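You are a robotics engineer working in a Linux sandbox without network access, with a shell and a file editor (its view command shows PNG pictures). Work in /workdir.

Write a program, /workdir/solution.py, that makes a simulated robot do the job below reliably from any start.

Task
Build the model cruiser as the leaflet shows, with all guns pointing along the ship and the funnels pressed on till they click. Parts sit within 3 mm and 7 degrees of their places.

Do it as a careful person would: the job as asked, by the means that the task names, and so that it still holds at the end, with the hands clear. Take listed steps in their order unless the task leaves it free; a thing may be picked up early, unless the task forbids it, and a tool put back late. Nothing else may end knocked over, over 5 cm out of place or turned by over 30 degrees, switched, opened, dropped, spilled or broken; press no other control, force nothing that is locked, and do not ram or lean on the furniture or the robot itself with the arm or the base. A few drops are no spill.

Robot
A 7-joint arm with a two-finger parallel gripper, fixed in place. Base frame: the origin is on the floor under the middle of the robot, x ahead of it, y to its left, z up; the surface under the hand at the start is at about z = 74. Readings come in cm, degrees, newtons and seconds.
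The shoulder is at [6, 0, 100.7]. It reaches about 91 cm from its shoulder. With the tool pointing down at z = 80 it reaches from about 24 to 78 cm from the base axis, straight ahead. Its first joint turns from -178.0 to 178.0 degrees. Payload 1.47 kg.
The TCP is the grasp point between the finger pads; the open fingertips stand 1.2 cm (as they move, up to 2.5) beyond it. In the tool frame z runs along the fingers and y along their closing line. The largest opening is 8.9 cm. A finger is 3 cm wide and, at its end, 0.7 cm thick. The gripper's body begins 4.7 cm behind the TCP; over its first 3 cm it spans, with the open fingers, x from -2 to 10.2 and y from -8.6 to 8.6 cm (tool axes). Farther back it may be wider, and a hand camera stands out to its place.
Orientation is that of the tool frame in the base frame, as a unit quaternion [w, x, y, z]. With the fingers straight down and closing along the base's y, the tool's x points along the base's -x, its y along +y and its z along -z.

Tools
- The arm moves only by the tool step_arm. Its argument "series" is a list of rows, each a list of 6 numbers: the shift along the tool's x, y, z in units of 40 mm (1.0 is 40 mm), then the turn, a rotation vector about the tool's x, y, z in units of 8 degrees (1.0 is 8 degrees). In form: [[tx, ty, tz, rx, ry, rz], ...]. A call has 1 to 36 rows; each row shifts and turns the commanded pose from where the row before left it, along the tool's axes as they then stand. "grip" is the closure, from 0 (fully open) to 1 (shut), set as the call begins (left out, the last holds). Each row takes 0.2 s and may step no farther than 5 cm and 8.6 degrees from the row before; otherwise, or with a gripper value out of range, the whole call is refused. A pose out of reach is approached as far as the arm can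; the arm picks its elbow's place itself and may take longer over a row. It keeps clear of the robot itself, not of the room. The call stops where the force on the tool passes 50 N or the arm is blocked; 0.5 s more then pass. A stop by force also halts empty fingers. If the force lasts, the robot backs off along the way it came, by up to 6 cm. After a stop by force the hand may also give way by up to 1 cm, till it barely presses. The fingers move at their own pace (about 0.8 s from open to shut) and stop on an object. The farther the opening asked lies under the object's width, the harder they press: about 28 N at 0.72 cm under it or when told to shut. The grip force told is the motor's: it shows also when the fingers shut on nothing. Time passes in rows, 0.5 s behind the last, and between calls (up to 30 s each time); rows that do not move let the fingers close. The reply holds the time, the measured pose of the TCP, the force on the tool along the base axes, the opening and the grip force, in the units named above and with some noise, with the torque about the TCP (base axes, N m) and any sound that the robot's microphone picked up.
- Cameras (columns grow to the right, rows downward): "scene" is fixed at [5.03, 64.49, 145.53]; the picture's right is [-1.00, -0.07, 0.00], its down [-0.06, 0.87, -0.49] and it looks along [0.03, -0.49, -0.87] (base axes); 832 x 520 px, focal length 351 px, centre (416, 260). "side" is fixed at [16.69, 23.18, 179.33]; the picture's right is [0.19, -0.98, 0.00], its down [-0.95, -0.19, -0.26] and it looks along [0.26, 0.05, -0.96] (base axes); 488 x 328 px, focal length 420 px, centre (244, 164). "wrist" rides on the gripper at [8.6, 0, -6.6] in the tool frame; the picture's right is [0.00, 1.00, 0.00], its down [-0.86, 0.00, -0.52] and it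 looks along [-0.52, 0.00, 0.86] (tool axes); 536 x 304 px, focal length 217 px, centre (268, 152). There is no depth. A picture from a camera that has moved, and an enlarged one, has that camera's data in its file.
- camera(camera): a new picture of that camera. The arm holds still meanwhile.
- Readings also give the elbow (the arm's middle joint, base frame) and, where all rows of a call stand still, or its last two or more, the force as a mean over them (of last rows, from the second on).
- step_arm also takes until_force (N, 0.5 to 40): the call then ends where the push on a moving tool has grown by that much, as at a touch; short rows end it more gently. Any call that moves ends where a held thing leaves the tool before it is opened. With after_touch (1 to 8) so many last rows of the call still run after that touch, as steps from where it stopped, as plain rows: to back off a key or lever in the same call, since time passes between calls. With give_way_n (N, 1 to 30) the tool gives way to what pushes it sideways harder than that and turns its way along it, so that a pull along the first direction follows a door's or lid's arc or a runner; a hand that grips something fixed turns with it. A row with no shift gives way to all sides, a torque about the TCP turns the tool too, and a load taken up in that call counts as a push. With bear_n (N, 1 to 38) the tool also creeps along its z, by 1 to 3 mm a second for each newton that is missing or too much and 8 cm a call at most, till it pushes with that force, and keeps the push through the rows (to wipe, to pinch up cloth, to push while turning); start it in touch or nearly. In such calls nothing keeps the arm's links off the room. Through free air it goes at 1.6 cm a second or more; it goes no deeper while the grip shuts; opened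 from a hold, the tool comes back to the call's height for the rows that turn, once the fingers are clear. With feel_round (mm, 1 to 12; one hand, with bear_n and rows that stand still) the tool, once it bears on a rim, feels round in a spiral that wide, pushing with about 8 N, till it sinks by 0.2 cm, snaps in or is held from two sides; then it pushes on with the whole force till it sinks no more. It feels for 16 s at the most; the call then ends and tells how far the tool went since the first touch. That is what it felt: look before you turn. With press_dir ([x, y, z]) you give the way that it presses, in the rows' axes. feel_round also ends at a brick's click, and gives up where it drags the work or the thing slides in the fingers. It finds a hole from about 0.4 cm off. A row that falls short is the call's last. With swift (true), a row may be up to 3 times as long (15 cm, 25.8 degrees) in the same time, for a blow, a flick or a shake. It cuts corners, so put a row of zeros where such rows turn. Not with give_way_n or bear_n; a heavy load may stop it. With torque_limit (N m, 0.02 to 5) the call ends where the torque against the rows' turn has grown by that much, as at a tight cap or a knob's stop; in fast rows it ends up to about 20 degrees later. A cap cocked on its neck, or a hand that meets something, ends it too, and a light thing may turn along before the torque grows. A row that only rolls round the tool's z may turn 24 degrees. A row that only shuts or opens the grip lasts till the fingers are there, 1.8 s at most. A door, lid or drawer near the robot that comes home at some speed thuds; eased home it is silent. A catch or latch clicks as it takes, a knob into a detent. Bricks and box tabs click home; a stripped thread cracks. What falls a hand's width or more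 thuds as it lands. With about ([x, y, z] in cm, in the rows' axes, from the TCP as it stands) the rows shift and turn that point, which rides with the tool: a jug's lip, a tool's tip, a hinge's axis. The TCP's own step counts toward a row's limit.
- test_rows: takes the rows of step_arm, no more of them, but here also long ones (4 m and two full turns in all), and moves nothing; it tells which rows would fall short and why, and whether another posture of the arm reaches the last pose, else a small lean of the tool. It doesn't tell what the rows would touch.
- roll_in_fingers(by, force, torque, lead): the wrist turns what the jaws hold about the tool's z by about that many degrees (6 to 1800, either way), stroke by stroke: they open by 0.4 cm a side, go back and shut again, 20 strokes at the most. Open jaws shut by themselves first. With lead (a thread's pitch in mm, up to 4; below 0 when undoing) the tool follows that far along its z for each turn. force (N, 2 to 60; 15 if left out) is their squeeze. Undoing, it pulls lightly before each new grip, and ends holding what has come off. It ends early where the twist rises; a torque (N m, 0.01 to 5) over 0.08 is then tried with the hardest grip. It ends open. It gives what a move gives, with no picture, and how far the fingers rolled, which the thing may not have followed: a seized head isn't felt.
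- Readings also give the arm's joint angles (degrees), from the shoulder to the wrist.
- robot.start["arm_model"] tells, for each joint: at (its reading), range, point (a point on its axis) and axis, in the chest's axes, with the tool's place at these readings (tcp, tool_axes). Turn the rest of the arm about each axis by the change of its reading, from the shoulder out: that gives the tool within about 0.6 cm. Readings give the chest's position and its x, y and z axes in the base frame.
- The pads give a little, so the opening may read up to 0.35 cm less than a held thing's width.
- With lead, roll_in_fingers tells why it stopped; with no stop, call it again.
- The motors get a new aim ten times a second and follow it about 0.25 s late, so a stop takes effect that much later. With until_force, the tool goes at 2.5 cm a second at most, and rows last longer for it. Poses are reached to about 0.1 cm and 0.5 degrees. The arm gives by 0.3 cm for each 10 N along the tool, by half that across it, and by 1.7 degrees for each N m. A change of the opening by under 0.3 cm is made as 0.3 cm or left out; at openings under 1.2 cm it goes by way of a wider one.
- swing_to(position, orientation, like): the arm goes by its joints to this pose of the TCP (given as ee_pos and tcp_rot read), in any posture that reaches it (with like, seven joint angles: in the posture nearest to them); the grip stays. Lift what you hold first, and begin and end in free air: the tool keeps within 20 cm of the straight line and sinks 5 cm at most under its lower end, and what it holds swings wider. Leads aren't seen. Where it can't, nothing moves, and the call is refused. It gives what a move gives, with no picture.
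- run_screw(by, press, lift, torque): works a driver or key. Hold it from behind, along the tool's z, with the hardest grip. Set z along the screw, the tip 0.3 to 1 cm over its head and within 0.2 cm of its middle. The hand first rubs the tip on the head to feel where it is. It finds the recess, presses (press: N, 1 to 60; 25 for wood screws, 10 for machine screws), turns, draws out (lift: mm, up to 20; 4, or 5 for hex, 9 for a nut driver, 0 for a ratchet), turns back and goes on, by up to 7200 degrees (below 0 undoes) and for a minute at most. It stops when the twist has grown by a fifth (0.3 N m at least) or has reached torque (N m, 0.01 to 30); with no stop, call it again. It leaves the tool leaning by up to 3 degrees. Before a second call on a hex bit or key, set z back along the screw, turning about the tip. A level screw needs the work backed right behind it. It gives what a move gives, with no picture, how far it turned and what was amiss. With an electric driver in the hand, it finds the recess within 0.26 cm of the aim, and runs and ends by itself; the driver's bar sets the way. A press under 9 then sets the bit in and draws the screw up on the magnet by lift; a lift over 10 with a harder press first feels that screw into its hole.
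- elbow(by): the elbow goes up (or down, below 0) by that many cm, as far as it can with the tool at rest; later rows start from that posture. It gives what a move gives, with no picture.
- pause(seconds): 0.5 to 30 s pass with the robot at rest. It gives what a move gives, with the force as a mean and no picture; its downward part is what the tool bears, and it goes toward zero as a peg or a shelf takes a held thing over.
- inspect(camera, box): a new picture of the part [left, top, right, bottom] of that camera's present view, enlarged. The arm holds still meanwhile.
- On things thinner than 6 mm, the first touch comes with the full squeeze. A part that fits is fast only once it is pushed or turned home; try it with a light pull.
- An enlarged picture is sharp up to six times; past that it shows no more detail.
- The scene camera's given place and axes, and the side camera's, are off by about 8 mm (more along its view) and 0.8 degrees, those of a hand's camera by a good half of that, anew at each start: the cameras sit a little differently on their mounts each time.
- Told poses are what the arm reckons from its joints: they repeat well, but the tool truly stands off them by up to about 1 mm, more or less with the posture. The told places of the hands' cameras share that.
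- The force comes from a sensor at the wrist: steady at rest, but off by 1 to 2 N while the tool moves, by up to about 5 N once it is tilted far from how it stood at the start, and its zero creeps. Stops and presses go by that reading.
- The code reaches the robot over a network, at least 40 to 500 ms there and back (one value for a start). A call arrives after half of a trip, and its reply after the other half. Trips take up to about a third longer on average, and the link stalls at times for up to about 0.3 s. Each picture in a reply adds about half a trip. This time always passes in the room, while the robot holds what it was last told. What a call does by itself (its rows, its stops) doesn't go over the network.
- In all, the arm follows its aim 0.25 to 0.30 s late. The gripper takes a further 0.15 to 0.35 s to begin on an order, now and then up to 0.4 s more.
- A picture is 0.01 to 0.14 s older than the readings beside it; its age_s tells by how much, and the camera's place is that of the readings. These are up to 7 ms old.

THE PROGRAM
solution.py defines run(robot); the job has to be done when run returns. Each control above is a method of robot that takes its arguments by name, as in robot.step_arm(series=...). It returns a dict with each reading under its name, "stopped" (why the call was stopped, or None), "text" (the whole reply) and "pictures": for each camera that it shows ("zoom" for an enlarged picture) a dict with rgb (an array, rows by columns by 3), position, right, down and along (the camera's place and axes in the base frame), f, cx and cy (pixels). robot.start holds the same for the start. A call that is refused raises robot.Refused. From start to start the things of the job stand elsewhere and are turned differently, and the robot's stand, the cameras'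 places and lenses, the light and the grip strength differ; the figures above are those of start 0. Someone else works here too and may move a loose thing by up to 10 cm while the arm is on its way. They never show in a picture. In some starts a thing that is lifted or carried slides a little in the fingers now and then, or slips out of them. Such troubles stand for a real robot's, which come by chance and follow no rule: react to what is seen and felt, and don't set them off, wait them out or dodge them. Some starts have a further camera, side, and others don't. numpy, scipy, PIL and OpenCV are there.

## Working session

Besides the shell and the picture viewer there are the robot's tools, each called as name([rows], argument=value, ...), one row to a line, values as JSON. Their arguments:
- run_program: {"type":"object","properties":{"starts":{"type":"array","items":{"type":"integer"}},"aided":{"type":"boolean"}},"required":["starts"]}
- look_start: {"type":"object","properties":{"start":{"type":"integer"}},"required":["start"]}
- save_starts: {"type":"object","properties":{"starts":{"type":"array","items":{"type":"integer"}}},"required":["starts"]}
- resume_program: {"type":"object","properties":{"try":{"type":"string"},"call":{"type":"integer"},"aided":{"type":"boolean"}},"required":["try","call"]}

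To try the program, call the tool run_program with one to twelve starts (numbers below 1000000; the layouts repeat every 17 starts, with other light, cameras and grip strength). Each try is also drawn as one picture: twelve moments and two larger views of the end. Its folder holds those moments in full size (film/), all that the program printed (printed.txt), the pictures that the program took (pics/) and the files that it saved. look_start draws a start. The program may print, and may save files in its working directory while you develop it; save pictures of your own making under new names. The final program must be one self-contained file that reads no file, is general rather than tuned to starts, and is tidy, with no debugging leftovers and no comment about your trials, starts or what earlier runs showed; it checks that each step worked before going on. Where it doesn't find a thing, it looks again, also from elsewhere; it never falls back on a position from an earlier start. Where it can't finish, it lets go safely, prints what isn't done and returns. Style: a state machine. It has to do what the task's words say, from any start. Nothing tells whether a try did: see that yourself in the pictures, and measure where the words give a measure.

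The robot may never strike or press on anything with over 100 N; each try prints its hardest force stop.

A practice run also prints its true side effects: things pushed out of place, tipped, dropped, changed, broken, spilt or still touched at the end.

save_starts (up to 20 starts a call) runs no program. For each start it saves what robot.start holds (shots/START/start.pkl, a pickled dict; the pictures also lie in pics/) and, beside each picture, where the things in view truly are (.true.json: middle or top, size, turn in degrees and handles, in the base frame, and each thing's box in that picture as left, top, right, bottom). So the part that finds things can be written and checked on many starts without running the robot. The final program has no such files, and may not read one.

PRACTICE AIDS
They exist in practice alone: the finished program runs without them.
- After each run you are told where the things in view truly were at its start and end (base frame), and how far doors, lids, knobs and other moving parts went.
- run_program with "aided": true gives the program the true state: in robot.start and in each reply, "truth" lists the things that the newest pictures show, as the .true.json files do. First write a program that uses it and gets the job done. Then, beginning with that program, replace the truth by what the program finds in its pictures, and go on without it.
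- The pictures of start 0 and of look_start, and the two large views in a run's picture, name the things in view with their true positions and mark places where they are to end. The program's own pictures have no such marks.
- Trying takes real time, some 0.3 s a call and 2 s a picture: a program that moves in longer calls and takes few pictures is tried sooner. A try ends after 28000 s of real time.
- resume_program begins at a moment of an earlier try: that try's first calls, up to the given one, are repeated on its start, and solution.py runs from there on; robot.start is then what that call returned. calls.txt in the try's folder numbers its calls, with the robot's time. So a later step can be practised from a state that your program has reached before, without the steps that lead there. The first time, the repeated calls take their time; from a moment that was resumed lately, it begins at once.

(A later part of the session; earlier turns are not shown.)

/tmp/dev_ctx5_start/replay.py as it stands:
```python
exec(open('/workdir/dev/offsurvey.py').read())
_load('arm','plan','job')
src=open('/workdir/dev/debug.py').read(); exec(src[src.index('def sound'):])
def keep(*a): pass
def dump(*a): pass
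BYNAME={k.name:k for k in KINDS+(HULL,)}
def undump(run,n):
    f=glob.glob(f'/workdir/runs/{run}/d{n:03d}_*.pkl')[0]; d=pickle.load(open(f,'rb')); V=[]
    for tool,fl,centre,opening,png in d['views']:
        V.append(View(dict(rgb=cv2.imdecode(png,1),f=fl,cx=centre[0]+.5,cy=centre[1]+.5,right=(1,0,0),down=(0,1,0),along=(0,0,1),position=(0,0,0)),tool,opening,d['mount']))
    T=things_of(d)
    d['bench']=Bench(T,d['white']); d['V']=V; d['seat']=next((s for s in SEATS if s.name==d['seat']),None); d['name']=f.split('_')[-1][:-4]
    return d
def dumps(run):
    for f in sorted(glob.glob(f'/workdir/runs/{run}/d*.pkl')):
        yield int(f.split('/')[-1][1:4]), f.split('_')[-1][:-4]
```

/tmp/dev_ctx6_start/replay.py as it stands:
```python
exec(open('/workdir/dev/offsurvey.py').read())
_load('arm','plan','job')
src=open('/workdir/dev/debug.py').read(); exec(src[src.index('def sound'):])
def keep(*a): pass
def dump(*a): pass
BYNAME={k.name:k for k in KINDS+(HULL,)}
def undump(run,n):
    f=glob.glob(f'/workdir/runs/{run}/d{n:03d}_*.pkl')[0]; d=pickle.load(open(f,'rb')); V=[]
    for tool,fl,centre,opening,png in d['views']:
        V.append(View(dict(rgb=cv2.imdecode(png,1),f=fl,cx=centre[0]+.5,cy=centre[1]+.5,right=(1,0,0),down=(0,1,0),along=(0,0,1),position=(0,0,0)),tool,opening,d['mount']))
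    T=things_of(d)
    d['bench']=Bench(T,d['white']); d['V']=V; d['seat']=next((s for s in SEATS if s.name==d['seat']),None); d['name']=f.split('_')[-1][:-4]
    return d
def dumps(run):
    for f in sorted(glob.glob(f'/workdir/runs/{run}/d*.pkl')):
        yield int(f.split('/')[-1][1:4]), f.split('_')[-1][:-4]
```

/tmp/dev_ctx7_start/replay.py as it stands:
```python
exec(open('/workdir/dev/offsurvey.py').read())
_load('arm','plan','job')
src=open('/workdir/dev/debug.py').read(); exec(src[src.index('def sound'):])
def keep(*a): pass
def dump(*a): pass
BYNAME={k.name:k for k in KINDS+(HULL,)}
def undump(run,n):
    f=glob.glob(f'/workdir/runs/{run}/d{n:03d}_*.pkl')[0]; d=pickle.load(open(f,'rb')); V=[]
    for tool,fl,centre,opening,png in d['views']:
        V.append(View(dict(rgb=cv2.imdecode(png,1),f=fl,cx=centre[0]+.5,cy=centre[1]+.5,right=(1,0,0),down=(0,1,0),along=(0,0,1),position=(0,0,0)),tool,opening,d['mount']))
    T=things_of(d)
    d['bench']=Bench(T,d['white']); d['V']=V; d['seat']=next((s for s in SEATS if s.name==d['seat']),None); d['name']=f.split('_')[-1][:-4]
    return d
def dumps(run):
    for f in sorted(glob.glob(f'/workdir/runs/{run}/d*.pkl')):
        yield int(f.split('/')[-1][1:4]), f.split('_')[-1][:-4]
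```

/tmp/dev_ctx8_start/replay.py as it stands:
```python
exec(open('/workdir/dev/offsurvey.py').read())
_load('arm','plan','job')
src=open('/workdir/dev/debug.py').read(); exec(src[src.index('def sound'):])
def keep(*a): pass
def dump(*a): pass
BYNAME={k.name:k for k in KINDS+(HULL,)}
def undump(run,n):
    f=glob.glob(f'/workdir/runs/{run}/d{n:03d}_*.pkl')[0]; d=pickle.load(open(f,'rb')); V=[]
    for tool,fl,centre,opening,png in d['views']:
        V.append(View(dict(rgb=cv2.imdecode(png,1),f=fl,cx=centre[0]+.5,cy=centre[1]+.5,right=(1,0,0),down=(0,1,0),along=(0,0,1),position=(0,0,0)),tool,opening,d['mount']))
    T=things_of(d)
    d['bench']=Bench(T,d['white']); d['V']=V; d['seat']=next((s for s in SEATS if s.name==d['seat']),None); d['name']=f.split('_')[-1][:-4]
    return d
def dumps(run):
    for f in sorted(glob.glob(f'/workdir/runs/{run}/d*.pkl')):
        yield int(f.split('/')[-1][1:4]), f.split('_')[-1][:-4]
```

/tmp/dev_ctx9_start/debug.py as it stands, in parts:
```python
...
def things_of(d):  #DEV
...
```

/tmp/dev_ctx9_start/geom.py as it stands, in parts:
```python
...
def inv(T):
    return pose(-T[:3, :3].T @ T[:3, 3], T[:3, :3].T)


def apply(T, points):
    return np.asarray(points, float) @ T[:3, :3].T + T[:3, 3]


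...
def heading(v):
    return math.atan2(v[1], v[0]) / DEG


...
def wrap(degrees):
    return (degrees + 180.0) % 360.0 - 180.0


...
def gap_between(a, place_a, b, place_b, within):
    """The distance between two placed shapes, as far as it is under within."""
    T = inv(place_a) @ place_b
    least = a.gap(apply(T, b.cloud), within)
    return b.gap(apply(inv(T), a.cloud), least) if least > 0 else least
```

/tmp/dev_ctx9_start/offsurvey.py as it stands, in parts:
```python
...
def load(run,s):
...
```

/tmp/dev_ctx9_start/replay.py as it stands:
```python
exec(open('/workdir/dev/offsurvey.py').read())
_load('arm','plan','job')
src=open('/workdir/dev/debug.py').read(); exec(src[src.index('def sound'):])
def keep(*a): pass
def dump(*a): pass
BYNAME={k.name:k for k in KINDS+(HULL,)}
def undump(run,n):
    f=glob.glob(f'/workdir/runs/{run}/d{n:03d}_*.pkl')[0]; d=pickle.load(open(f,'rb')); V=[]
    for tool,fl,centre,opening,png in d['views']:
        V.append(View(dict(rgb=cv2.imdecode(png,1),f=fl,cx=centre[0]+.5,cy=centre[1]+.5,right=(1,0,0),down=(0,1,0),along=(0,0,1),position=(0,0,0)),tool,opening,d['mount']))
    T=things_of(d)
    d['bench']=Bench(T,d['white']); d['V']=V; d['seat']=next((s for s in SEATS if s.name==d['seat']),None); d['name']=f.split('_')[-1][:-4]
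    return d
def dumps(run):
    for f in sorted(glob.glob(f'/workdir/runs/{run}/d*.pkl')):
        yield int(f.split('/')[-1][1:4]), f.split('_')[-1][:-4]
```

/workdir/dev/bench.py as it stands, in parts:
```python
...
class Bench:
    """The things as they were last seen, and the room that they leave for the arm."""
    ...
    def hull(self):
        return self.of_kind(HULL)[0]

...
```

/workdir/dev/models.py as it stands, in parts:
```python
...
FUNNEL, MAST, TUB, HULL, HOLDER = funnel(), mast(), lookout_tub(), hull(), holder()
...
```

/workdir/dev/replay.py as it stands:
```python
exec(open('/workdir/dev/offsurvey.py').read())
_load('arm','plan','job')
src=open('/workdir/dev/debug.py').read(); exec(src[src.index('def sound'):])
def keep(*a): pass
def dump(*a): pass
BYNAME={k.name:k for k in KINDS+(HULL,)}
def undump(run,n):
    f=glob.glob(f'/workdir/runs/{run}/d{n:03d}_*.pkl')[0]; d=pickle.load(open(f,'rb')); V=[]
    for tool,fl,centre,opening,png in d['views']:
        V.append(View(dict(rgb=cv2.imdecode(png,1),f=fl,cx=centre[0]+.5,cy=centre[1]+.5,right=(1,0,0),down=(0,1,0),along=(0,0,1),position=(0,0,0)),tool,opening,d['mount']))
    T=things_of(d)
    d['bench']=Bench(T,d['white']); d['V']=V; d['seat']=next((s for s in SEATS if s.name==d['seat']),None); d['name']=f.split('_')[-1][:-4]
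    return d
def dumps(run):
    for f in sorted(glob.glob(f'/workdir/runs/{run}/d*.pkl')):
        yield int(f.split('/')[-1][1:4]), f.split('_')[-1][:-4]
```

```bash
cd /workdir; dev/st 033; grep -v "cand\|kept\|dump\|   \. " runs/033_start85/log.txt | cut -c1-170 | awk '/STATE CHOOSE aft small turret, port/{f=1} f' | sed -n 1,80p
```

```text
== 033_start76 cpu  139.8 The cruiser is built.
SLID twin turret [-0.22 -0.1 -0.06 -1.6 0.19 7.72]
MISSED [-0.06 -0.11 0.26]
search c270 d28
GONE bridge [41.25 26.47 75.03]
IN SEAT? bridge 0.0 0.0 [0. 0. 0. 0. 0. 0. 0.]
PLAN funnel cost 8.8 [ 27.2 -15.55 75.24] False seen 0.792 0.889
== 033_start78 cpu  128.5 The cruiser is built.
PLAN lookout tub cost 1.8 [53.28 60.71 74.67] False seen 0.571 0.94
== 033_start79 cpu  211.9 The cruiser is built.
PLAN twin turret cost 5.0 [37.39 74.84 74.9 ] False seen 0.696 0.762
search c51 d1
SLID funnel [ 2.93 -0.04 -2.86 -0.21 0.2 -0.53]
PLAN funnel cost 8.0 [27.2 53.05 75.19] False seen 0.75 0.764
PLAN funnel cost 8.4 [50.19 26.33 75.23] False seen 0.077 0.13
search c399 d43
IN SEAT? aft funnel 0.0 0.0 [0. 0. 0. 0. 0. 0. 0.]
   landings 1
== 033_start80 cpu  140.4 The cruiser is built.
PLAN funnel cost 3.5 [62.86 43.4 75.16] False seen 0.739 0.94
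search c53 d1
PLAN deckhouse cost 10.8 [46.15 32.15 75.44] False seen 0.778 0.803
== 033_start85 cpu  423.8 Not done: aft small turret, starboard
search c47 d1
IN SEAT? fore small turret, port 0.0 0.0 [0. 0. 0. 0. 0. 0. 0.]
PLAN lookout tub cost 1.1 [40.63 64.97 74.61] False seen 0.687 0.928
NO PLAN aft small turret, starboard 1
search c144 d12
IN SEAT? aft small turret, starboard 0.051 0.098 [ 0.01 0.01 0.02 0.08 0.14 -0.5 -0. 
NO PLAN aft small turret, starboard 1
search c165 d14
IN SEAT? aft small turret, starboard 0.058 0.111 [ 0. -0. 0.01 0.04 0.05 0.04 -0. 
NO PLAN aft small turret, starboard 1
search c185 d16
IN SEAT? aft small turret, starboard 0.081 0.155 [ 0.02 0.01 0.02 0.01 0.08 0.34 -0. 
GIVEN UP aft small turret, starboard
== 033_start86 cpu  133.8 The cruiser is built.
SLID small turret [-0.06 0.01 0.12 0.87 0.2 4.4 ]
SLID lifeboat [ 0.06 0.01 -0.03 0.05 -3.56 0.19]
PLAN funnel cost 8.0 [29.33 62.58 75.17] False seen 0.808 0.83
      6 NO ROUTE True
   landings 1
== 033_start89 cpu  140.2 The cruiser is built.
MISSED [ 0. 0. -0.04]
search c295 d32
GONE wheelhouse [ 9.76 45.37 74.86]
IN SEAT? wheelhouse 0.0 0.0 [0. 0. 0. 0. 0. 0. 0.]
PLAN lookout tub cost 0.6 [15.01 44.03 74.63] True seen 0.849 0.933 OK* check BAD OK*
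   landings 1
== 033_start91 cpu  174.0 The cruiser is built.
PLAN deckhouse cost 3.7 [43.74 45.15 75.4 ] False seen 0.754 0.862
SLID small turret [-0.09 0. -0.04 -0.71 0.24 4.25]
MISSED [-0.08 -0.04 -0.1 ]
search c118 d8
GONE small turret [60.3 25.88 74.81]
IN SEAT? aft small turret, port 0.15 0.183 [ 0.04 0.03 0.01 -0.09 -0.02 2.65 0. ]
search c128 d9
IN SEAT? aft small turret, port 0.0 0.0 [0. 0. 0. 0. 0. 0. 0.]
SLID lifeboat [ 0.46 -0. 0.13 0.09 -0.8 0.08]
DROPPED deckhouse GRASP [38.9 42.7 78.85] 
search c283 d28
IN SEAT? deckhouse 0.111 0.17 [ 0.07 -0.08 -0. -0.36 2.28 2.67 0.01]
  66.5 STATE CHOOSE aft small turret, port 120
  90.0 PLAN lookout tub cost 1.1 w 2.1/3.8 lean 8 8 str 62.8 34.1 tw 3 133 tilt 0.0 pad [-0.3 -0.   3. ] at [40.63 64.97 74.61] False
  90.0 STATE APPROACH aft small turret, starboard 120
  90.2 SEEN 0.687 0.928 [-0.02  0.04  0.04 -0.15  0.1   3.59  0.01]
  90.2 STATE GRASP aft small turret, starboard 127
  90.2 GRIP 2.11 2.15 27.5 [-0.07 -0.1   0.03]
  90.2 STATE CARRY aft small turret, starboard 132
  90.6 STATE ALIGN aft small turret, starboard 133
  91.1 HELD lookout tub 0.737 [ 0.03 -0.02 -0.01  0.08 -0.37 -0.04  0.  ]
  91.1 ERROR 0.08 [ 0.08 -0.03  5.13 -0.28  0.08 -0.2 ]
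  91.1 LEFT [-0.03  0.03]
  91.1 STATE LOWER aft small turret, starboard 138
  91.1 DOWN -0.012 [-0.1  0.   0.7] True 
  91.1 STATE RELEASE aft small turret, starboard 139
  91.1 STATE CHOOSE aft small turret, starboard 143
 118.8 NO PLAN aft small turret, starboard 1
 118.8 STATE SEARCH aft small turret, starboard 144
 119.3 IN SEAT? aft small turret, starboard 0.051 0.098 [ 0.01  0.01  0.02  0.08  0.14 -0.5  -0.  ]
 135.6    found
 135.6 SEARCHED []
 135.6 STATE STUDY aft small turret, starboard 155
 136.7 STUDIED small turret 0.685 0.721 [29.5  65.3  74.85] [-0.01  0.    1.  ]
 136.7 STATE CHOOSE aft small turret, starboard 164
 163.4 FETCH small turret None None False
 191.0 NO PLAN aft small turret, starboard 1
 191.0 STATE SEARCH aft small turret, starboard 165
 191.5 IN SEAT? aft small turret, starboard 0.058 0.111 [ 0.   -0.    0.01  0.04  0.05  0.04 -0.  ]
 207.0    found
 207.0 SEARCHED []
 207.0 STATE STUDY aft small turret, starboard 175
 208.2 STUDIED small turret 0.716 0.751 [29.48 65.28 74.84] [-0. -0.  1.]
 208.2 STATE CHOOSE aft small turret, starboard 184
 234.9 FETCH small turret None None False
 261.8 NO PLAN aft small turret, starboard 1
 261.8 STATE SEARCH aft small turret, starboard 185
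 262.3 IN SEAT? aft small turret, starboard 0.081 0.155 [ 0.02  0.01  0.02  0.01  0.08  0.34 -0.  ]
 278.0    found
 278.0 SEARCHED []
 278.0 STATE STUDY aft small turret, starboard 195
 279.4 STUDIED small turret 0.672 0.714 [29.49 65.31 74.89] [-0. -0.  1.]
 279.4 STATE CHOOSE aft small turret, starboard 204
 310.8 FETCH small turret None None False
 310.8 GIVEN UP aft small turret, starboard
 310.8 STATE CHOOSE aft small turret, starboard 204
 311.0 PLAN lifeboat cost 0.4 w 1.6/3.3 lean 0 0 str 44.5 51.9 tw -27 -86 tilt 0.0 pad [0.  0.  2.8] at [57.63  6.89 74.75] True
 311.0 STATE APPROACH port lifeboat 204
 311.3 SEEN 0.859 0.895 [ 0.05  0.06 -0.03  0.09  0.07  0.11  0.  ]
 311.3 STATE GRASP port lifeboat 209
 311.3 GRIP 1.57 1.6 17.8 [ 0.01 -0.    0.06]
 311.3 STATE CARRY port lifeboat 213
 311.6 STATE ALIGN port lifeboat 214
 312.4 HELD lifeboat 0.733 [-0.01 -0.03  0.04 -0.43 -1.77  0.26 -0.02]
 312.8 SHIP 0.846 [-0.02 -0.   -0.05 -0.1  -0.05  0.13 -0.  ]
 313.0 BASE 0.914 [-0.02  0.01 -0.01 -0.05 -0.13 -0.01 -0.01]
 313.0 ERROR 0.048 [ 0.04 -0.04  2.84  0.51 -1.49 -0.28]
 313.0 STATE ALIGN port lifeboat 218
 313.8 HELD lifeboat 0.669 [ 0.   -0.03  0.05 -0.06 -1.48  0.2  -0.02]
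 314.2 SHIP 0.87 [-0.02  0.   -0.04 -0.07  0.04  0.14  0.  ]
 314.3 BASE 0.948 [-0.01  0.01 -0.   -0.05 -0.05 -0.    0.  ]
 314.3 ERROR 0.031 [ 0.01  0.03 -0.01 -0.18 -0.02 -0.22]
 314.3 LEFT [-0.03 -0.01]
 314.3 STATE LOWER port lifeboat 221
 314.3 DOWN -0.042 [-1.2 -1.5  5. ] False 
 314.3 STATE RELEASE port lifeboat 222
 314.3 STATE CHECK port lifeboat 225
 314.8 SHIP 0.886 [-0.    0.02 -0.06 -0.18  0.06  0.13  0.01]
 315.0 BASE 0.931 [-0.   -0.   -0.   -0.06 -0.08 -0.   -0.  ]
 315.1 CHECK port lifeboat True 0.966 [-0.    0.02  0.    0.01  1.02  0.32  0.01] [0.02 1.07]
 315.1 STATE CHOOSE port lifeboat 228
 315.2 PLAN lifeboat cost 0.6 w 1.6/3.3 lean 0 0 str 38.8 58.6 tw 128 94 tilt 0.0 pad [0.  0.  2.8] at [15.03 45.43 74.74] True
 315.2 STATE APPROACH starboard lifeboat 228
 315.4 SEEN 0.806 0.855 [-0.01  0.06 -0.01  0.17 -0.08  0.59  0.01]
 315.4 STATE GRASP starboard lifeboat 233
 315.4 GRIP 1.57 1.6 19.3 [-0.06 -0.   -0.08]
 315.4 STATE CARRY starboard lifeboat 237
 315.6 STATE ALIGN starboard lifeboat 238
 316.4 HELD lifeboat 0.769 [ 0.03 -0.03  0.03  0.32 -1.42 -0.29 -0.01]
 316.9 SHIP 0.813 [ 0.    0.03 -0.07  0.08  0.07  0.09  0.  ]
 317.1 BASE 0.913 [-0.01  0.01  0.   -0.01  0.01 -0.03 -0.  ]
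 317.1 ERROR 0.074 [ 0.04 -0.07  2.59 -0.27 -1.42  0.35]
```

View /workdir/runs/033_start85/film.png

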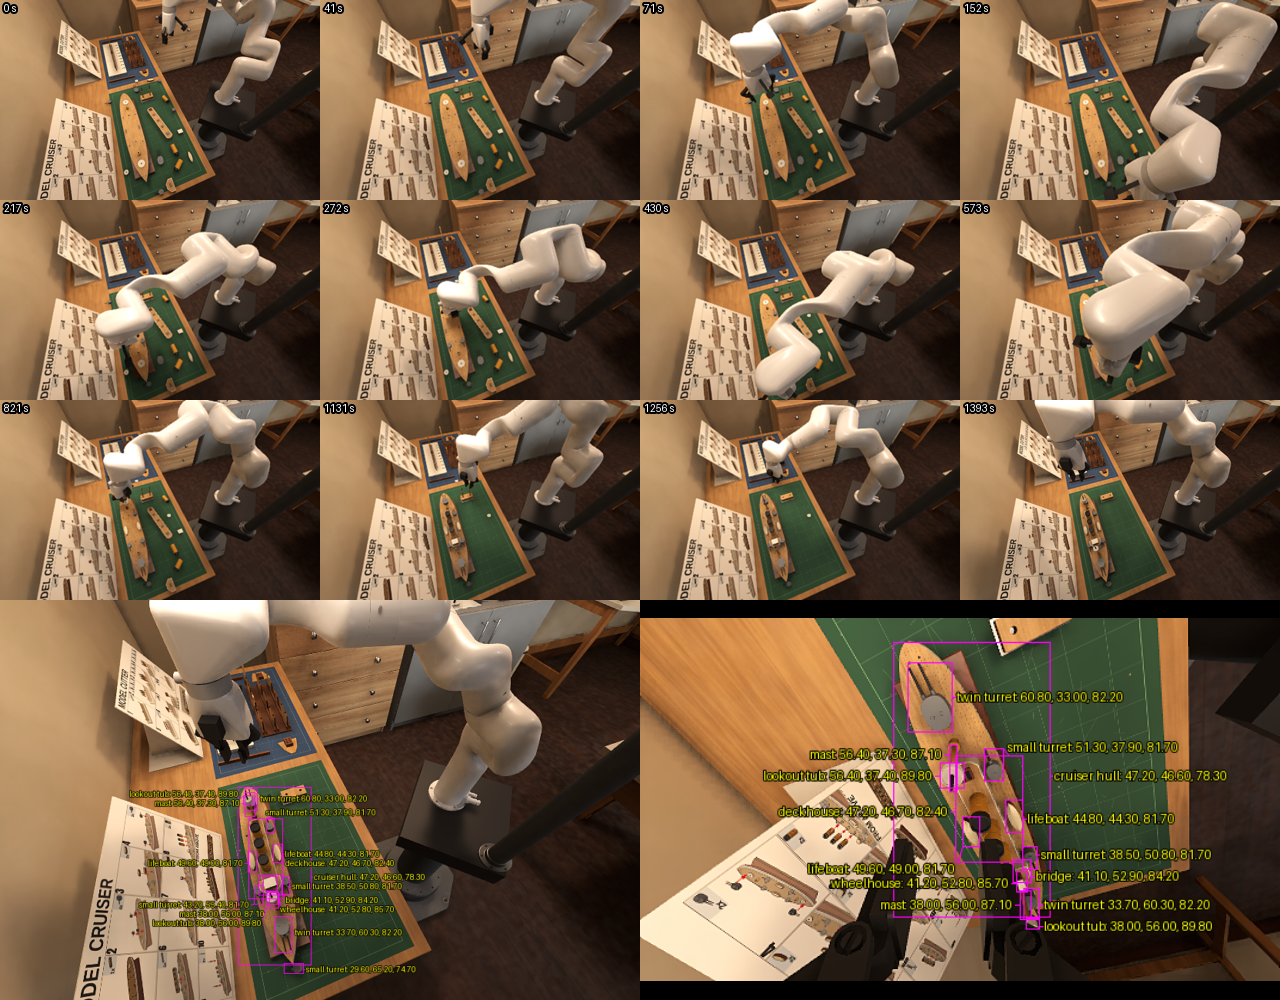

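```bash
cd /workdir && cat > /tmp/mv.py <<'E'
exec(open('/workdir/dev/replay.py').read())
def log(*a): pass
for run in sorted(glob.glob('/workdir/runs/02[5-9]_*')+glob.glob('/workdir/runs/03[0-9]_*')):
    if run.split('/')[-1][:3] in ('028','031'): continue
    L=[l[7:] for l in open(run+'/log.txt')]
    cs=sorted(glob.glob(run+'/c0*.pkl')); prev=None
    for f in cs:
        d=pickle.load(open(f,'rb')); T=things_of(d); n=int(f[-8:-4])
        if prev:
            P,m=prev
            i=[k for k,l in enumerate(L) if l.startswith('STATE CHOOSE') and l.split()[-1] in(str(m),str(n))]
            seg=L[i[0]:i[-1]] if i else []
            if not any(l.startswith('GRIP') for l in seg):
                for t in T:
                    if t.kind.name=='obstacle' or t.seat or t.kind is HULL: continue
                    old=[p for p in P if p.kind is t.kind and not p.seat]
                    gone=[p for p in old if min(np.linalg.norm(p.middle-u.middle) for u in T if u.kind is t.kind)>1]
                    if gone and min(np.linalg.norm(p.middle-t.middle) for p in old)>1:
                        p=min(gone,key=lambda p:np.linalg.norm(p.middle-t.middle)); b=Bench(T); H=inv(b.hull.place)
                        g=min((round(gap_between(t.shape,t.place,o.shape,o.place,8),1),o.kind.name) for o in T if o is not t and {o.kind,t.kind}!={MAST,HOLDER})
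                        print(run.split('/')[-1],'c',n,t.kind.name,apply(H,p.middle)[:2].round(1),'->',apply(H,t.middle)[:2].round(1),'by %.1f'%np.linalg.norm(p.middle-t.middle),'turn %.0f'%wrap(heading(t.place[:,0])-heading(p.place[:,0])),'gap',g)
        prev=T,n
E
python3 /tmp/mv.py 2>&1 | tail -40; grep -v "cand\|kept\|dump" runs/033_start91/log.txt | cut -c1-170 | awk '/PLAN deckhouse/{n++} n==1&&k++<40 || n==2&&j++<22'
```

```text
025_start1 c 323 funnel [ 10.4 -26.7] -> [ 17.4 -21.9] by 8.5 turn 68 gap (np.float64(1.8), 'funnel')
025_start27 c 140 small turret [36.9  8.3] -> [33.  1.] by 8.3 turn 4 gap (np.float64(3.8), 'mast holder')
025_start29 c 48 small turret [-26.   -8.2] -> [-29.  -16.2] by 8.5 turn -1 gap (np.float64(1.1), 'bridge')
025_start30 c 308 funnel [-12.2 -20.6] -> [-21.2 -14.6] by 10.8 turn -66 gap (np.float64(4.7), 'hull')
Traceback (most recent call last):
  File "/tmp/mv.py", line 5, in <module>
    L=[l[7:] for l in open(run+'/log.txt')]
                      ~~~~^^^^^^^^^^^^^^^^
FileNotFoundError: [Errno 2] No such file or directory: '/workdir/runs/026_start16/log.txt'
  22.7 PLAN deckhouse cost 3.7 w 3.9/4.8 lean 0 0 str 51.1 46.3 tw -78 -98 tilt 0.0 pad [0.4 0.  3.8] at [43.74 45.15 75.4 ] False
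  22.7 STATE APPROACH fore small turret, port 38
  22.7    . [38.26 61.62 95.83] w 4.8 0.1 F [-0.2 -0.6  0.6] j [  55.   46.   22.   56.  -31.   77. -102.]  
  22.8    . [43.95 44.83 82.79] w 4.8 0.0 F [-0.6 -0.2 -0.1] j [ 36.  32.  16.  98. -11.  52. -71.]  
  22.8    . [43.98 44.85 82.85] w 4.8 0.2 F [-0.3 -0.2  0.1] j [ 36.  32.  16.  98. -11.  51. -71.]  
  22.8    . [43.98 44.85 82.84] w 4.8 0.0 F [-0.2 -0.2  0.2] j [ 36.  32.  16.  98. -11.  51. -71.]  
  22.9 SEEN 0.754 0.862 [ 0.   -0.04 -0.08 -0.14 -0.06  0.05  0.01]
  22.9 STATE GRASP fore small turret, port 43
  22.9    . [44.01 44.83 80.36] w 4.8 0.1 F [ 0.  -0.2  0.2] j [ 36.  34.  16.  98. -12.  48. -70.]  
  23.0    . [44.07 44.78 77.81] w 4.8 0.0 F [-0.2  0.   0.4] j [ 37.  37.  15.  98. -13.  46. -70.]  
  23.0    . [44.07 44.79 77.85] w 3.84 27.2 F [-0.4 -0.3  1. ] j [ 37.  37.  15.  98. -13.  46. -70.]  
  23.0 GRIP 3.84 3.88 27.2 [ 0.05 -0.07  0.07]
  23.0    . [44.06 44.79 81.35] w 3.84 27.3 F [-0.4 -0.2 -0.5] j [ 36.  34.  16.  98. -12.  50. -71.]  
  23.0 STATE CARRY fore small turret, port 47
  23.0    . [39.25 42.35 82.6 ] w 3.84 27.1 F [-0.3 -0.2  0.1] j [ 31.  25.  22. 111. -13.  47. -90.]  
  23.0 STATE ALIGN fore small turret, port 48
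  23.0    . [39.26 42.38 82.52] w 3.84 27.4 F [-0.1 -0.1 -0.4] j [ 31.  25.  22. 111. -13.  47. -90.]  
  23.3 HELD deckhouse 0.906 [-0.03 -0.   -0.01 -0.17 -0.   -0.09 -0.  ]
  23.3 ERROR 0.043 [ 0.04  0.01  4.11  0.09 -0.14  0.43]
  23.3    . [39.23 42.41 78.42] w 3.84 27.6 F [ 0.3 -0.6 -0.2] j [ 33.  29.  21. 112. -16.  42. -87.]  
  23.3 LEFT [-0.02 -0.02]
  23.3 STATE LOWER fore small turret, port 52
  23.3    . [39.25 42.42 77.85] w 3.84 27.4 F [ 0.1 -0.6  3.1] j [ 33.  30.  21. 112. -16.  41. -87.]  
  23.3 DOWN -0.06 [ 0.1 -0.6  3.1] False 
  23.3 STATE RELEASE fore small turret, port 53
  23.3    . [39.25 42.43 77.85] w 3.84 27.0 F [ 0.2 -0.6  3.2] j [ 33.  30.  21. 112. -16.  41. -87.]  
  23.3    . [39.22 42.39 77.68] w 4.68 0.0 F [-0.6 -0.3  0.1] j [ 33.  30.  21. 112. -16.  41. -87.]  
  23.3    . [39.24 42.37 82.67] w 4.68 0.1 F [-0.5 -0.2  0.1] j [ 31.  25.  23. 111. -13.  47. -89.]  
  23.3 STATE CHOOSE fore small turret, port 56
  27.1 PLAN small turret cost 0.2 w 1.9/3.6 lean 0 0 str 49.7 60.8 tw -48 -77 tilt 0.0 pad [0.  0.  2.8] at [11.21 57.79 74.8 ] True
  27.1 STATE APPROACH fore small turret, port 56
  27.1    . [39.23 42.4  82.68] w 3.56 0.1 F [-0.5 -0.1  0.1] j [ 31.  25.  23. 111. -13.  47. -89.]  
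  27.2    . [11.93 57.06 81.9 ] w 3.56 0.1 F [-0.5 -0.5  0.2] j [ 64.  32.  23. 102. -16.  50. -38.]  
  27.2    . [11.94 57.06 81.93] w 3.56 0.2 F [-0.4 -0.3  0.2] j [ 64.  32.  23. 102. -16.  50. -38.]  
  27.2    . [11.94 57.06 81.92] w 3.56 0.1 F [-0.3 -0.3  0.1] j [ 64.  32.  23. 102. -16.  50. -38.]  
  27.3 SEEN 0.722 0.77 [-0.03  0.04  0.01 -0.06  0.13 -0.07  0.  ]
  27.3 STATE GRASP fore small turret, port 61
  27.3    . [11.82 57.07 79.42] w 3.56 0.0 F [-0.1 -0.2  0. ] j [ 64.  34.  23. 102. -17.  47. -37.]  
  27.3    . [11.88 57.01 76.83] w 3.56 0.0 F [-0.2 -0.2  0.4] j [ 65.  37.  22. 102. -18.  44. -36.]  
  27.3    . [11.88 57.   76.84] w 1.88 21.4 F [-0.2 -0.3  0.5] j [ 65.  37.  22. 102. -18.  44. -36.]  
  78.0 PLAN deckhouse cost 2.4 w 3.9/5.6 lean 0 0 str 46.2 62.9 tw -98 -84 tilt 0.0 pad [0.  0.  3.8] at [38.86 42.6  75.39] True
  78.0 STATE APPROACH deckhouse 274
  78.0    . [64.05 39.89 89.22] w 5.52 0.1 F [-0.3 -0.4  0.4] j [37. 60. -7. 38.  6. 82. 80.]  
  78.1    . [38.82 42.61 82.84] w 5.56 0.0 F [-0.1 -0.1  0.8] j [ 26.  26.  29. 111. -17.  48. -86.]  
  78.1    . [38.81 42.59 82.84] w 5.52 0.0 F [-0.1 -0.4  0.6] j [ 25.  26.  29. 111. -17.  48. -86.]  
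  78.1    . [38.81 42.59 82.84] w 5.52 0.0 F [-0.2 -0.2  0.6] j [ 25.  26.  29. 111. -17.  48. -86.]  
  78.2 SEEN 0.714 0.862 [ 0.03  0.07 -0.07 -0.05 -0.07 -0.08  0.01]
  78.2 STATE GRASP deckhouse 279
  78.2    . [38.9  42.64 80.33] w 5.52 0.0 F [-0.2 -0.4  0.7] j [ 26.  28.  28. 111. -19.  44. -85.]  
  78.2    . [38.82 42.66 77.85] w 5.52 0.0 F [-0.2 -0.1  0.7] j [ 27.  31.  27. 112. -21.  42. -84.]  
  78.2    . [38.88 42.57 77.85] w 3.88 27.4 F [-0.2 -0.4  0.6] j [ 27.  31.  27. 112. -21.  42. -84.]  
  78.2 GRIP 3.88 3.88 27.4 [0.05 0.09 0.08]
  78.2    . [38.93 42.68 81.38] w 2.8 0.0 F [0.2 0.1 1.1] j [ 26.  28.  29. 111. -18.  46. -85.] stopped in row 5: the held thing left the tool; the commanded pose is now
  78.2 DROPPED deckhouse GRASP [38.9  42.7  78.85] 
  78.2 STATE SEARCH deckhouse 283
  78.3    . [36.16 43.83 95.04] w 3.08 0.1 F [-0.1 -0.3  0.2] j [ 24.  15.  35. 104. -10.  64. -95.]  
  78.3    . [36.2  43.81 95.08] w 3.08 0.0 F [-0.2 -0.5  0.5] j [ 24.  15.  35. 104. -10.  64. -95.]  
  78.3    . [ 36.25  43.81 106.01] w 3.08 0.1 F [-0.4 -0.3  0.6] j [ 24.  13.  36.  88.  -8.  81. -97.]  
  78.3    . [ 36.24  43.83 106.  ] w 3.08 0.1 F [-0.6 -0.5  0.9] j [  53.   11.    3.   88.   -0.   81. -102.]  
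  78.4    . [ 40.07  39.95 100.59] w 3.08 0.1 F [ 0.2 -0.4  0.4] j [ 64.  10. -15.  99.   3.  72. 115.]  
  78.4    . [39.95 39.99 94.99] w 3.08 0.1 F [-0.2 -0.2  0.6] j [ 63.  12. -15. 106.   3.  63. 115.]  
  78.4    . [39.94 39.99 95.03] w 3.08 0.0 F [-0.2 -0.2  0.7] j [ 63.  12. -15. 106.   3.  63. 115.]  
```

```bash
cd /workdir && sed -i "s/in ('028','031'): continue/in ('026','028','029','031'): continue/" /tmp/mv.py && python3 /tmp/mv.py 2>&1 | sed 's/np.float64//' | tail -40
```

```text
025_start1 c 323 funnel [ 10.4 -26.7] -> [ 17.4 -21.9] by 8.5 turn 68 gap ((1.8), 'funnel')
025_start27 c 140 small turret [36.9  8.3] -> [33.  1.] by 8.3 turn 4 gap ((3.8), 'mast holder')
025_start29 c 48 small turret [-26.   -8.2] -> [-29.  -16.2] by 8.5 turn -1 gap ((1.1), 'bridge')
025_start30 c 308 funnel [-12.2 -20.6] -> [-21.2 -14.6] by 10.8 turn -66 gap ((4.7), 'hull')
027_start50 c 113 small turret [-20.8 -25.2] -> [-29.3 -22.5] by 9.0 turn -10 gap ((4.5), 'lookout tub')
030_start59 c 89 small turret [18.1 10.1] -> [9.2 9.9] by 8.8 turn 11 gap ((1.8), 'obstacle')
030_start60 c 336 funnel [-11.7 -26.1] -> [-10.4 -21.1] by 5.1 turn 25 gap (8, 'bridge')
032_start68 c 264 bridge [-29.5  -9.5] -> [-23.5  -9.5] by 6.1 turn -1 gap ((1.7), 'funnel')
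032_start69 c 273 deckhouse [  5.6 -20.1] -> [  5.7 -10.7] by 9.3 turn -155 gap ((1.4), 'hull')
032_start69 c 530 deckhouse [  5.6 -20.1] -> [ 4.2 -6.9] by 13.3 turn -17 gap ((-0.3), 'hull')
032_start69 c 872 mast [-12.4   3. ] -> [-14.6 -10.6] by 15.4 turn 30 gap ((0.4), 'funnel')
032_start72 c 48 small turret [-28.8 -26.4] -> [-28.4 -31.5] by 5.1 turn 24 gap ((5.1), 'wheelhouse')
032_start73 c 46 funnel [-7.6  8.8] -> [-1.1 10.8] by 6.8 turn 82 gap ((2.4), 'hull')
033_start76 c 273 bridge [-23.2 -14.5] -> [-26.3 -10.3] by 5.3 turn -2 gap ((3.7), 'hull')
033_start79 c 402 funnel [ 20.1 -16.7] -> [ 16.1 -10.6] by 7.3 turn 50 gap ((1.8), 'hull')
033_start85 c 50 small turret [-30.3  -3.8] -> [-25.7   0.5] by 6.3 turn -1 gap ((-0.1), 'hull')
```

```bash
cd /workdir && python3 dev/dv.py 033_start85 12 13 | tail -3; cat dev/dv.py; cat dev/geom.py
```

```text
import sys
exec(open('/workdir/dev/replay.py').read())
run=sys.argv[1]; ims=[]
for n in sys.argv[2:]:
    d=undump(run,int(n))
    for v in d['V'][:2]:
        im=v.raw[:,:,::-1].copy(); cv2.putText(im,n,(4,16),0,.55,(0,0,255),2); ims.append(im)
while len(ims)%2: ims.append(np.zeros_like(ims[0]))
cv2.imwrite('/workdir/v/m.png',np.vstack([np.hstack(ims[i:i+2]) for i in range(0,len(ims),2)]))
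# ---------------------------------------------------------------- geometry

DEG = math.pi / 180
UP = np.array([0.0, 0.0, 1.0])


def unit(v):
    v = np.asarray(v, float)
    return v / (np.linalg.norm(v, axis=-1, keepdims=True) + 1e-12)


def turn(axis, degrees):
    return Rotation.from_rotvec(unit(axis) * degrees * DEG).as_matrix()


def pose(position=(0, 0, 0), rotation=None):
    T = np.eye(4)
    T[:3, 3] = position
    if rotation is not None:
        T[:3, :3] = rotation
    return T


def flat(x, y, z, yaw=0.0):
    return pose((x, y, z), turn(UP, yaw))


def inv(T):
    return pose(-T[:3, :3].T @ T[:3, 3], T[:3, :3].T)


def apply(T, points):
    return np.asarray(points, float) @ T[:3, :3].T + T[:3, 3]


def shifted(T, by):
    return pose(T[:3, 3] + by, T[:3, :3])


def nudge(six):
    """The pose for a shift (cm) and a rotation vector (degrees)."""
    return pose(six[:3], Rotation.from_rotvec(np.asarray(six[3:]) * DEG).as_matrix())


def moved(T, pivot, six):
    """A pose turned about a point and then shifted, both in the outer frame's axes."""
    return shifted(nudge(six) @ shifted(T, -pivot), pivot)


def six_of(T):
    return np.r_[T[:3, 3], Rotation.from_matrix(T[:3, :3]).as_rotvec() / DEG]


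def heading(v):
    return math.atan2(v[1], v[0]) / DEG


def angle(a, b):
    return math.acos(float(np.clip(unit(a) @ unit(b), -1, 1))) / DEG


def wrap(degrees):
    return (degrees + 180.0) % 360.0 - 180.0


def circle(r, n=24):
    a = np.arange(n) * 2 * math.pi / n
    return np.c_[r * np.cos(a), r * np.sin(a)]


def rectangle(a, b):
    return np.array([(a, -b), (a, b), (-a, b), (-a, -b)], float)


def mirrored(half):
    """A closed outline from its half with y >= 0, given from +x to -x."""
    return np.array(list(half) + [(x, -y) for x, y in half[::-1] if y > 0], float)


# A painted piece of surface: points on it, and for each its outward normal times the area that it stands for.
Patch = collections.namedtuple('Patch', 'paint points faces')
# A figure on a face: its edges, and its inside as a patch.
Mark = collections.namedtuple('Mark', 'edges patch')


def level_patch(paint, ring, facing, place, shares=(0.55, 0.8)):
    middle = ring.mean(0)
    points = np.concatenate([middle + share * (ring - middle) for share in shares])
    area = np.linalg.norm(np.cross(ring, np.roll(ring, -1, axis=0)).sum(0)) / 2
    return Patch(paint, apply(place, points), np.tile(place[:3, 2] * facing * area / len(points), (len(points), 1)))


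class Solid:
    """A convex body made of outlines stacked along z, with its edges and face planes; its top may differ in paint."""

    def __init__(self, layers, place=None, paint=None, seen=True, top=None):
        rings = np.array([np.c_[xy, np.full(len(xy), z)] for xy, z in layers])
        after = np.roll(rings, -1, axis=1)
        side = unit(np.cross(after[1:] - rings[:-1], rings[1:] - after[:-1]))
        cap = np.broadcast_to(UP, (1,) + side.shape[1:])
        level = np.concatenate([-cap, side, cap])
        edges = [np.stack([rings, after, level[:-1], level[1:]], 2),
                 np.stack([rings[:-1], rings[1:], side, np.roll(side, 1, axis=1)], 2)]
        edges = np.concatenate([e.reshape(-1, 4, 3) for e in edges])
        normals = np.concatenate([side.reshape(-1, 3), [-UP, UP]])
        place = np.eye(4) if place is None else place
        self.edges = edges @ place[:3, :3].T
        self.edges[:, :2] += place[:3, 3]
        self.corners = apply(place, rings.reshape(-1, 3))
        self.normals = normals @ place[:3, :3].T
        self.offsets = (self.corners @ self.normals.T).max(0)
        self.low, self.high = self.corners.min(0), self.corners.max(0)
        self.seen = seen
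        walls = np.concatenate([((1 - up) * (share * rings + (1 - share) * after)[:-1]
                                 + up * (share * rings + (1 - share) * after)[1:]).reshape(-1, 3)
                                for share, up in ((0.2, 0.3), (0.5, 0.7), (0.8, 0.3))])
        faces = np.tile(np.cross(after[1:] - rings[:-1], rings[1:] - after[:-1]).reshape(-1, 3) / 6, (3, 1))
        self.patches = [Patch(paint, apply(place, walls), faces @ place[:3, :3].T),
                        level_patch(paint, rings[0], -1, place), level_patch(top or paint, rings[-1], 1, place)]

    def gap(self, points):
        """A lower bound of the distance to each point, below 0 inside."""
        return (points @ self.normals.T - self.offsets).max(1)

    def hides(self, eye, points):
        ray = eye - points
        near, far = (self.low - 0.01 - points) / (ray + 1e-9), (self.high + 0.01 - points) / (ray + 1e-9)
        maybe = np.minimum(near, far).max(1).clip(0) < np.maximum(near, far).min(1).clip(None, 1)
        if maybe.any():
            rate = ray[maybe] @ self.normals.T + 1e-9
            t = (self.offsets - 0.012 - points[maybe] @ self.normals.T) / rate
            maybe[maybe] = np.where(rate < 0, t, 0).max(1).clip(0) < np.where(rate > 0, t, 1).min(1).clip(None, 1)
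        return maybe


def prism(outline, low, high, place=None, paint=None, seen=True, top=None):
    return Solid([(outline, low), (outline, high)], place, paint, seen, top)


def lathe(profile, place=None, paint=None, n=24, seen=True):
    return Solid([(circle(r, n), z) for r, z in profile], place, paint, seen)


def box(low, high):
    (x0, y0, z0), (x1, y1, z1) = np.minimum(low, high), np.maximum(low, high)
    return prism(np.array([(x1, y0), (x1, y1), (x0, y1), (x0, y0)]), z0, z1, seen=False)


def mark(outline, z, place=np.eye(4), facing=1, paint=None):
    ring = np.c_[outline, np.full(len(outline), z)]
    normal = np.broadcast_to(facing * UP, ring.shape)
    edges = np.stack([ring, np.roll(ring, -1, axis=0), normal, normal], 1) @ place[:3, :3].T
    edges[:, :2] += place[:3, 3]
    return Mark(edges, level_patch(paint, ring, facing, place, (0.3,)))


class Shape:
    """Solids and marks, with points along the edges that a camera can see."""

    def __init__(self, solids, marks=(), spacing=0.12):
        self.solids = solids
        self.corners = np.concatenate([s.corners for s in solids])
        self.low, self.high = self.corners.min(0), self.corners.max(0)
        self.middle = (self.low + self.high) / 2
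        self.radius = np.linalg.norm(self.corners - self.middle, axis=1).max()
        edges = np.concatenate([s.edges for s in solids if s.seen] + [m.edges for m in marks] + [np.zeros((0, 4, 3))])
        self.patches = [p for p in [p for s in solids for p in s.patches] + [m.patch for m in marks] if p.paint]
        run = edges[:, 1] - edges[:, 0]
        counts = np.ceil(np.linalg.norm(run, axis=1) / spacing).astype(int)
        index = np.repeat(np.arange(len(edges)), counts)
        share = (np.arange(len(index)) - (np.cumsum(counts) - counts)[index] + 0.5) / counts[index]
        self.points = edges[index, 0] + run[index] * share[:, None]
        self.tangents = unit(run[index])
        self.lengths = np.linalg.norm(run[index], axis=1) / counts[index]
        self.faces = edges[index, 2:]
        bend = (self.faces[:, 0] * self.faces[:, 1]).sum(1)
        self.sharp = (bend < 0.6) | (bend > 0.999999)
        self.outward = unit(self.faces.sum(1)) * (bend <= 0.999999)[:, None]

    def cloud(self):
        """Points along all edges, for keeping clear of the shape."""
        edges = np.concatenate([s.edges for s in self.solids])
        counts = 2 + (np.linalg.norm(edges[:, 1] - edges[:, 0], axis=1) / 0.3).astype(int)
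        points = np.concatenate([np.linspace(e[0], e[1], n) for e, n in zip(edges, counts)])
        return points[np.unique((points / 0.25).round(), axis=0, return_index=True)[1]]

    def hides(self, eye, points):
        hidden = np.zeros(len(points), bool)
        if (np.linalg.norm(np.cross(unit(points - eye), self.middle - eye), axis=1) < self.radius).any():
            for solid in self.solids:
                hidden |= solid.hides(eye, points)
        return hidden

    def visible(self, eye):
        """Indices of the edge points in sight from eye (in the shape's frame)."""
        front = np.einsum('nkj,nj->nk', self.faces, eye - self.points) > 0
        index = np.flatnonzero((front[:, 0] ^ front[:, 1]) | (front.all(1) & self.sharp))
        return index[~self.hides(eye, self.points[index])] if len(self.solids) > 1 else index

    def gap(self, points, within=2.0):
        """The least distance to the points, as far as it is under within."""
        least = within
        points = points[((points > self.low - within) & (points < self.high + within)).all(1)]
        for solid in self.solids if len(points) else ():
            near = points[((points > solid.low - least) & (points < solid.high + least)).all(1)] \
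                if least > 0 else points[((points > solid.low) & (points < solid.high)).all(1)]
            if len(near):
                least = min(least, solid.gap(near).min())
        return least


def lowest(shape, place):
    return apply(place, shape.corners)[:, 2].min()


def gap_between(a, place_a, b, place_b, within):
    """The distance between two placed shapes, as far as it is under within."""
    T = inv(place_a) @ place_b
    least = a.gap(apply(T, b.cloud), within)
    return b.gap(apply(inv(T), a.cloud), least) if least > 0 else least
```

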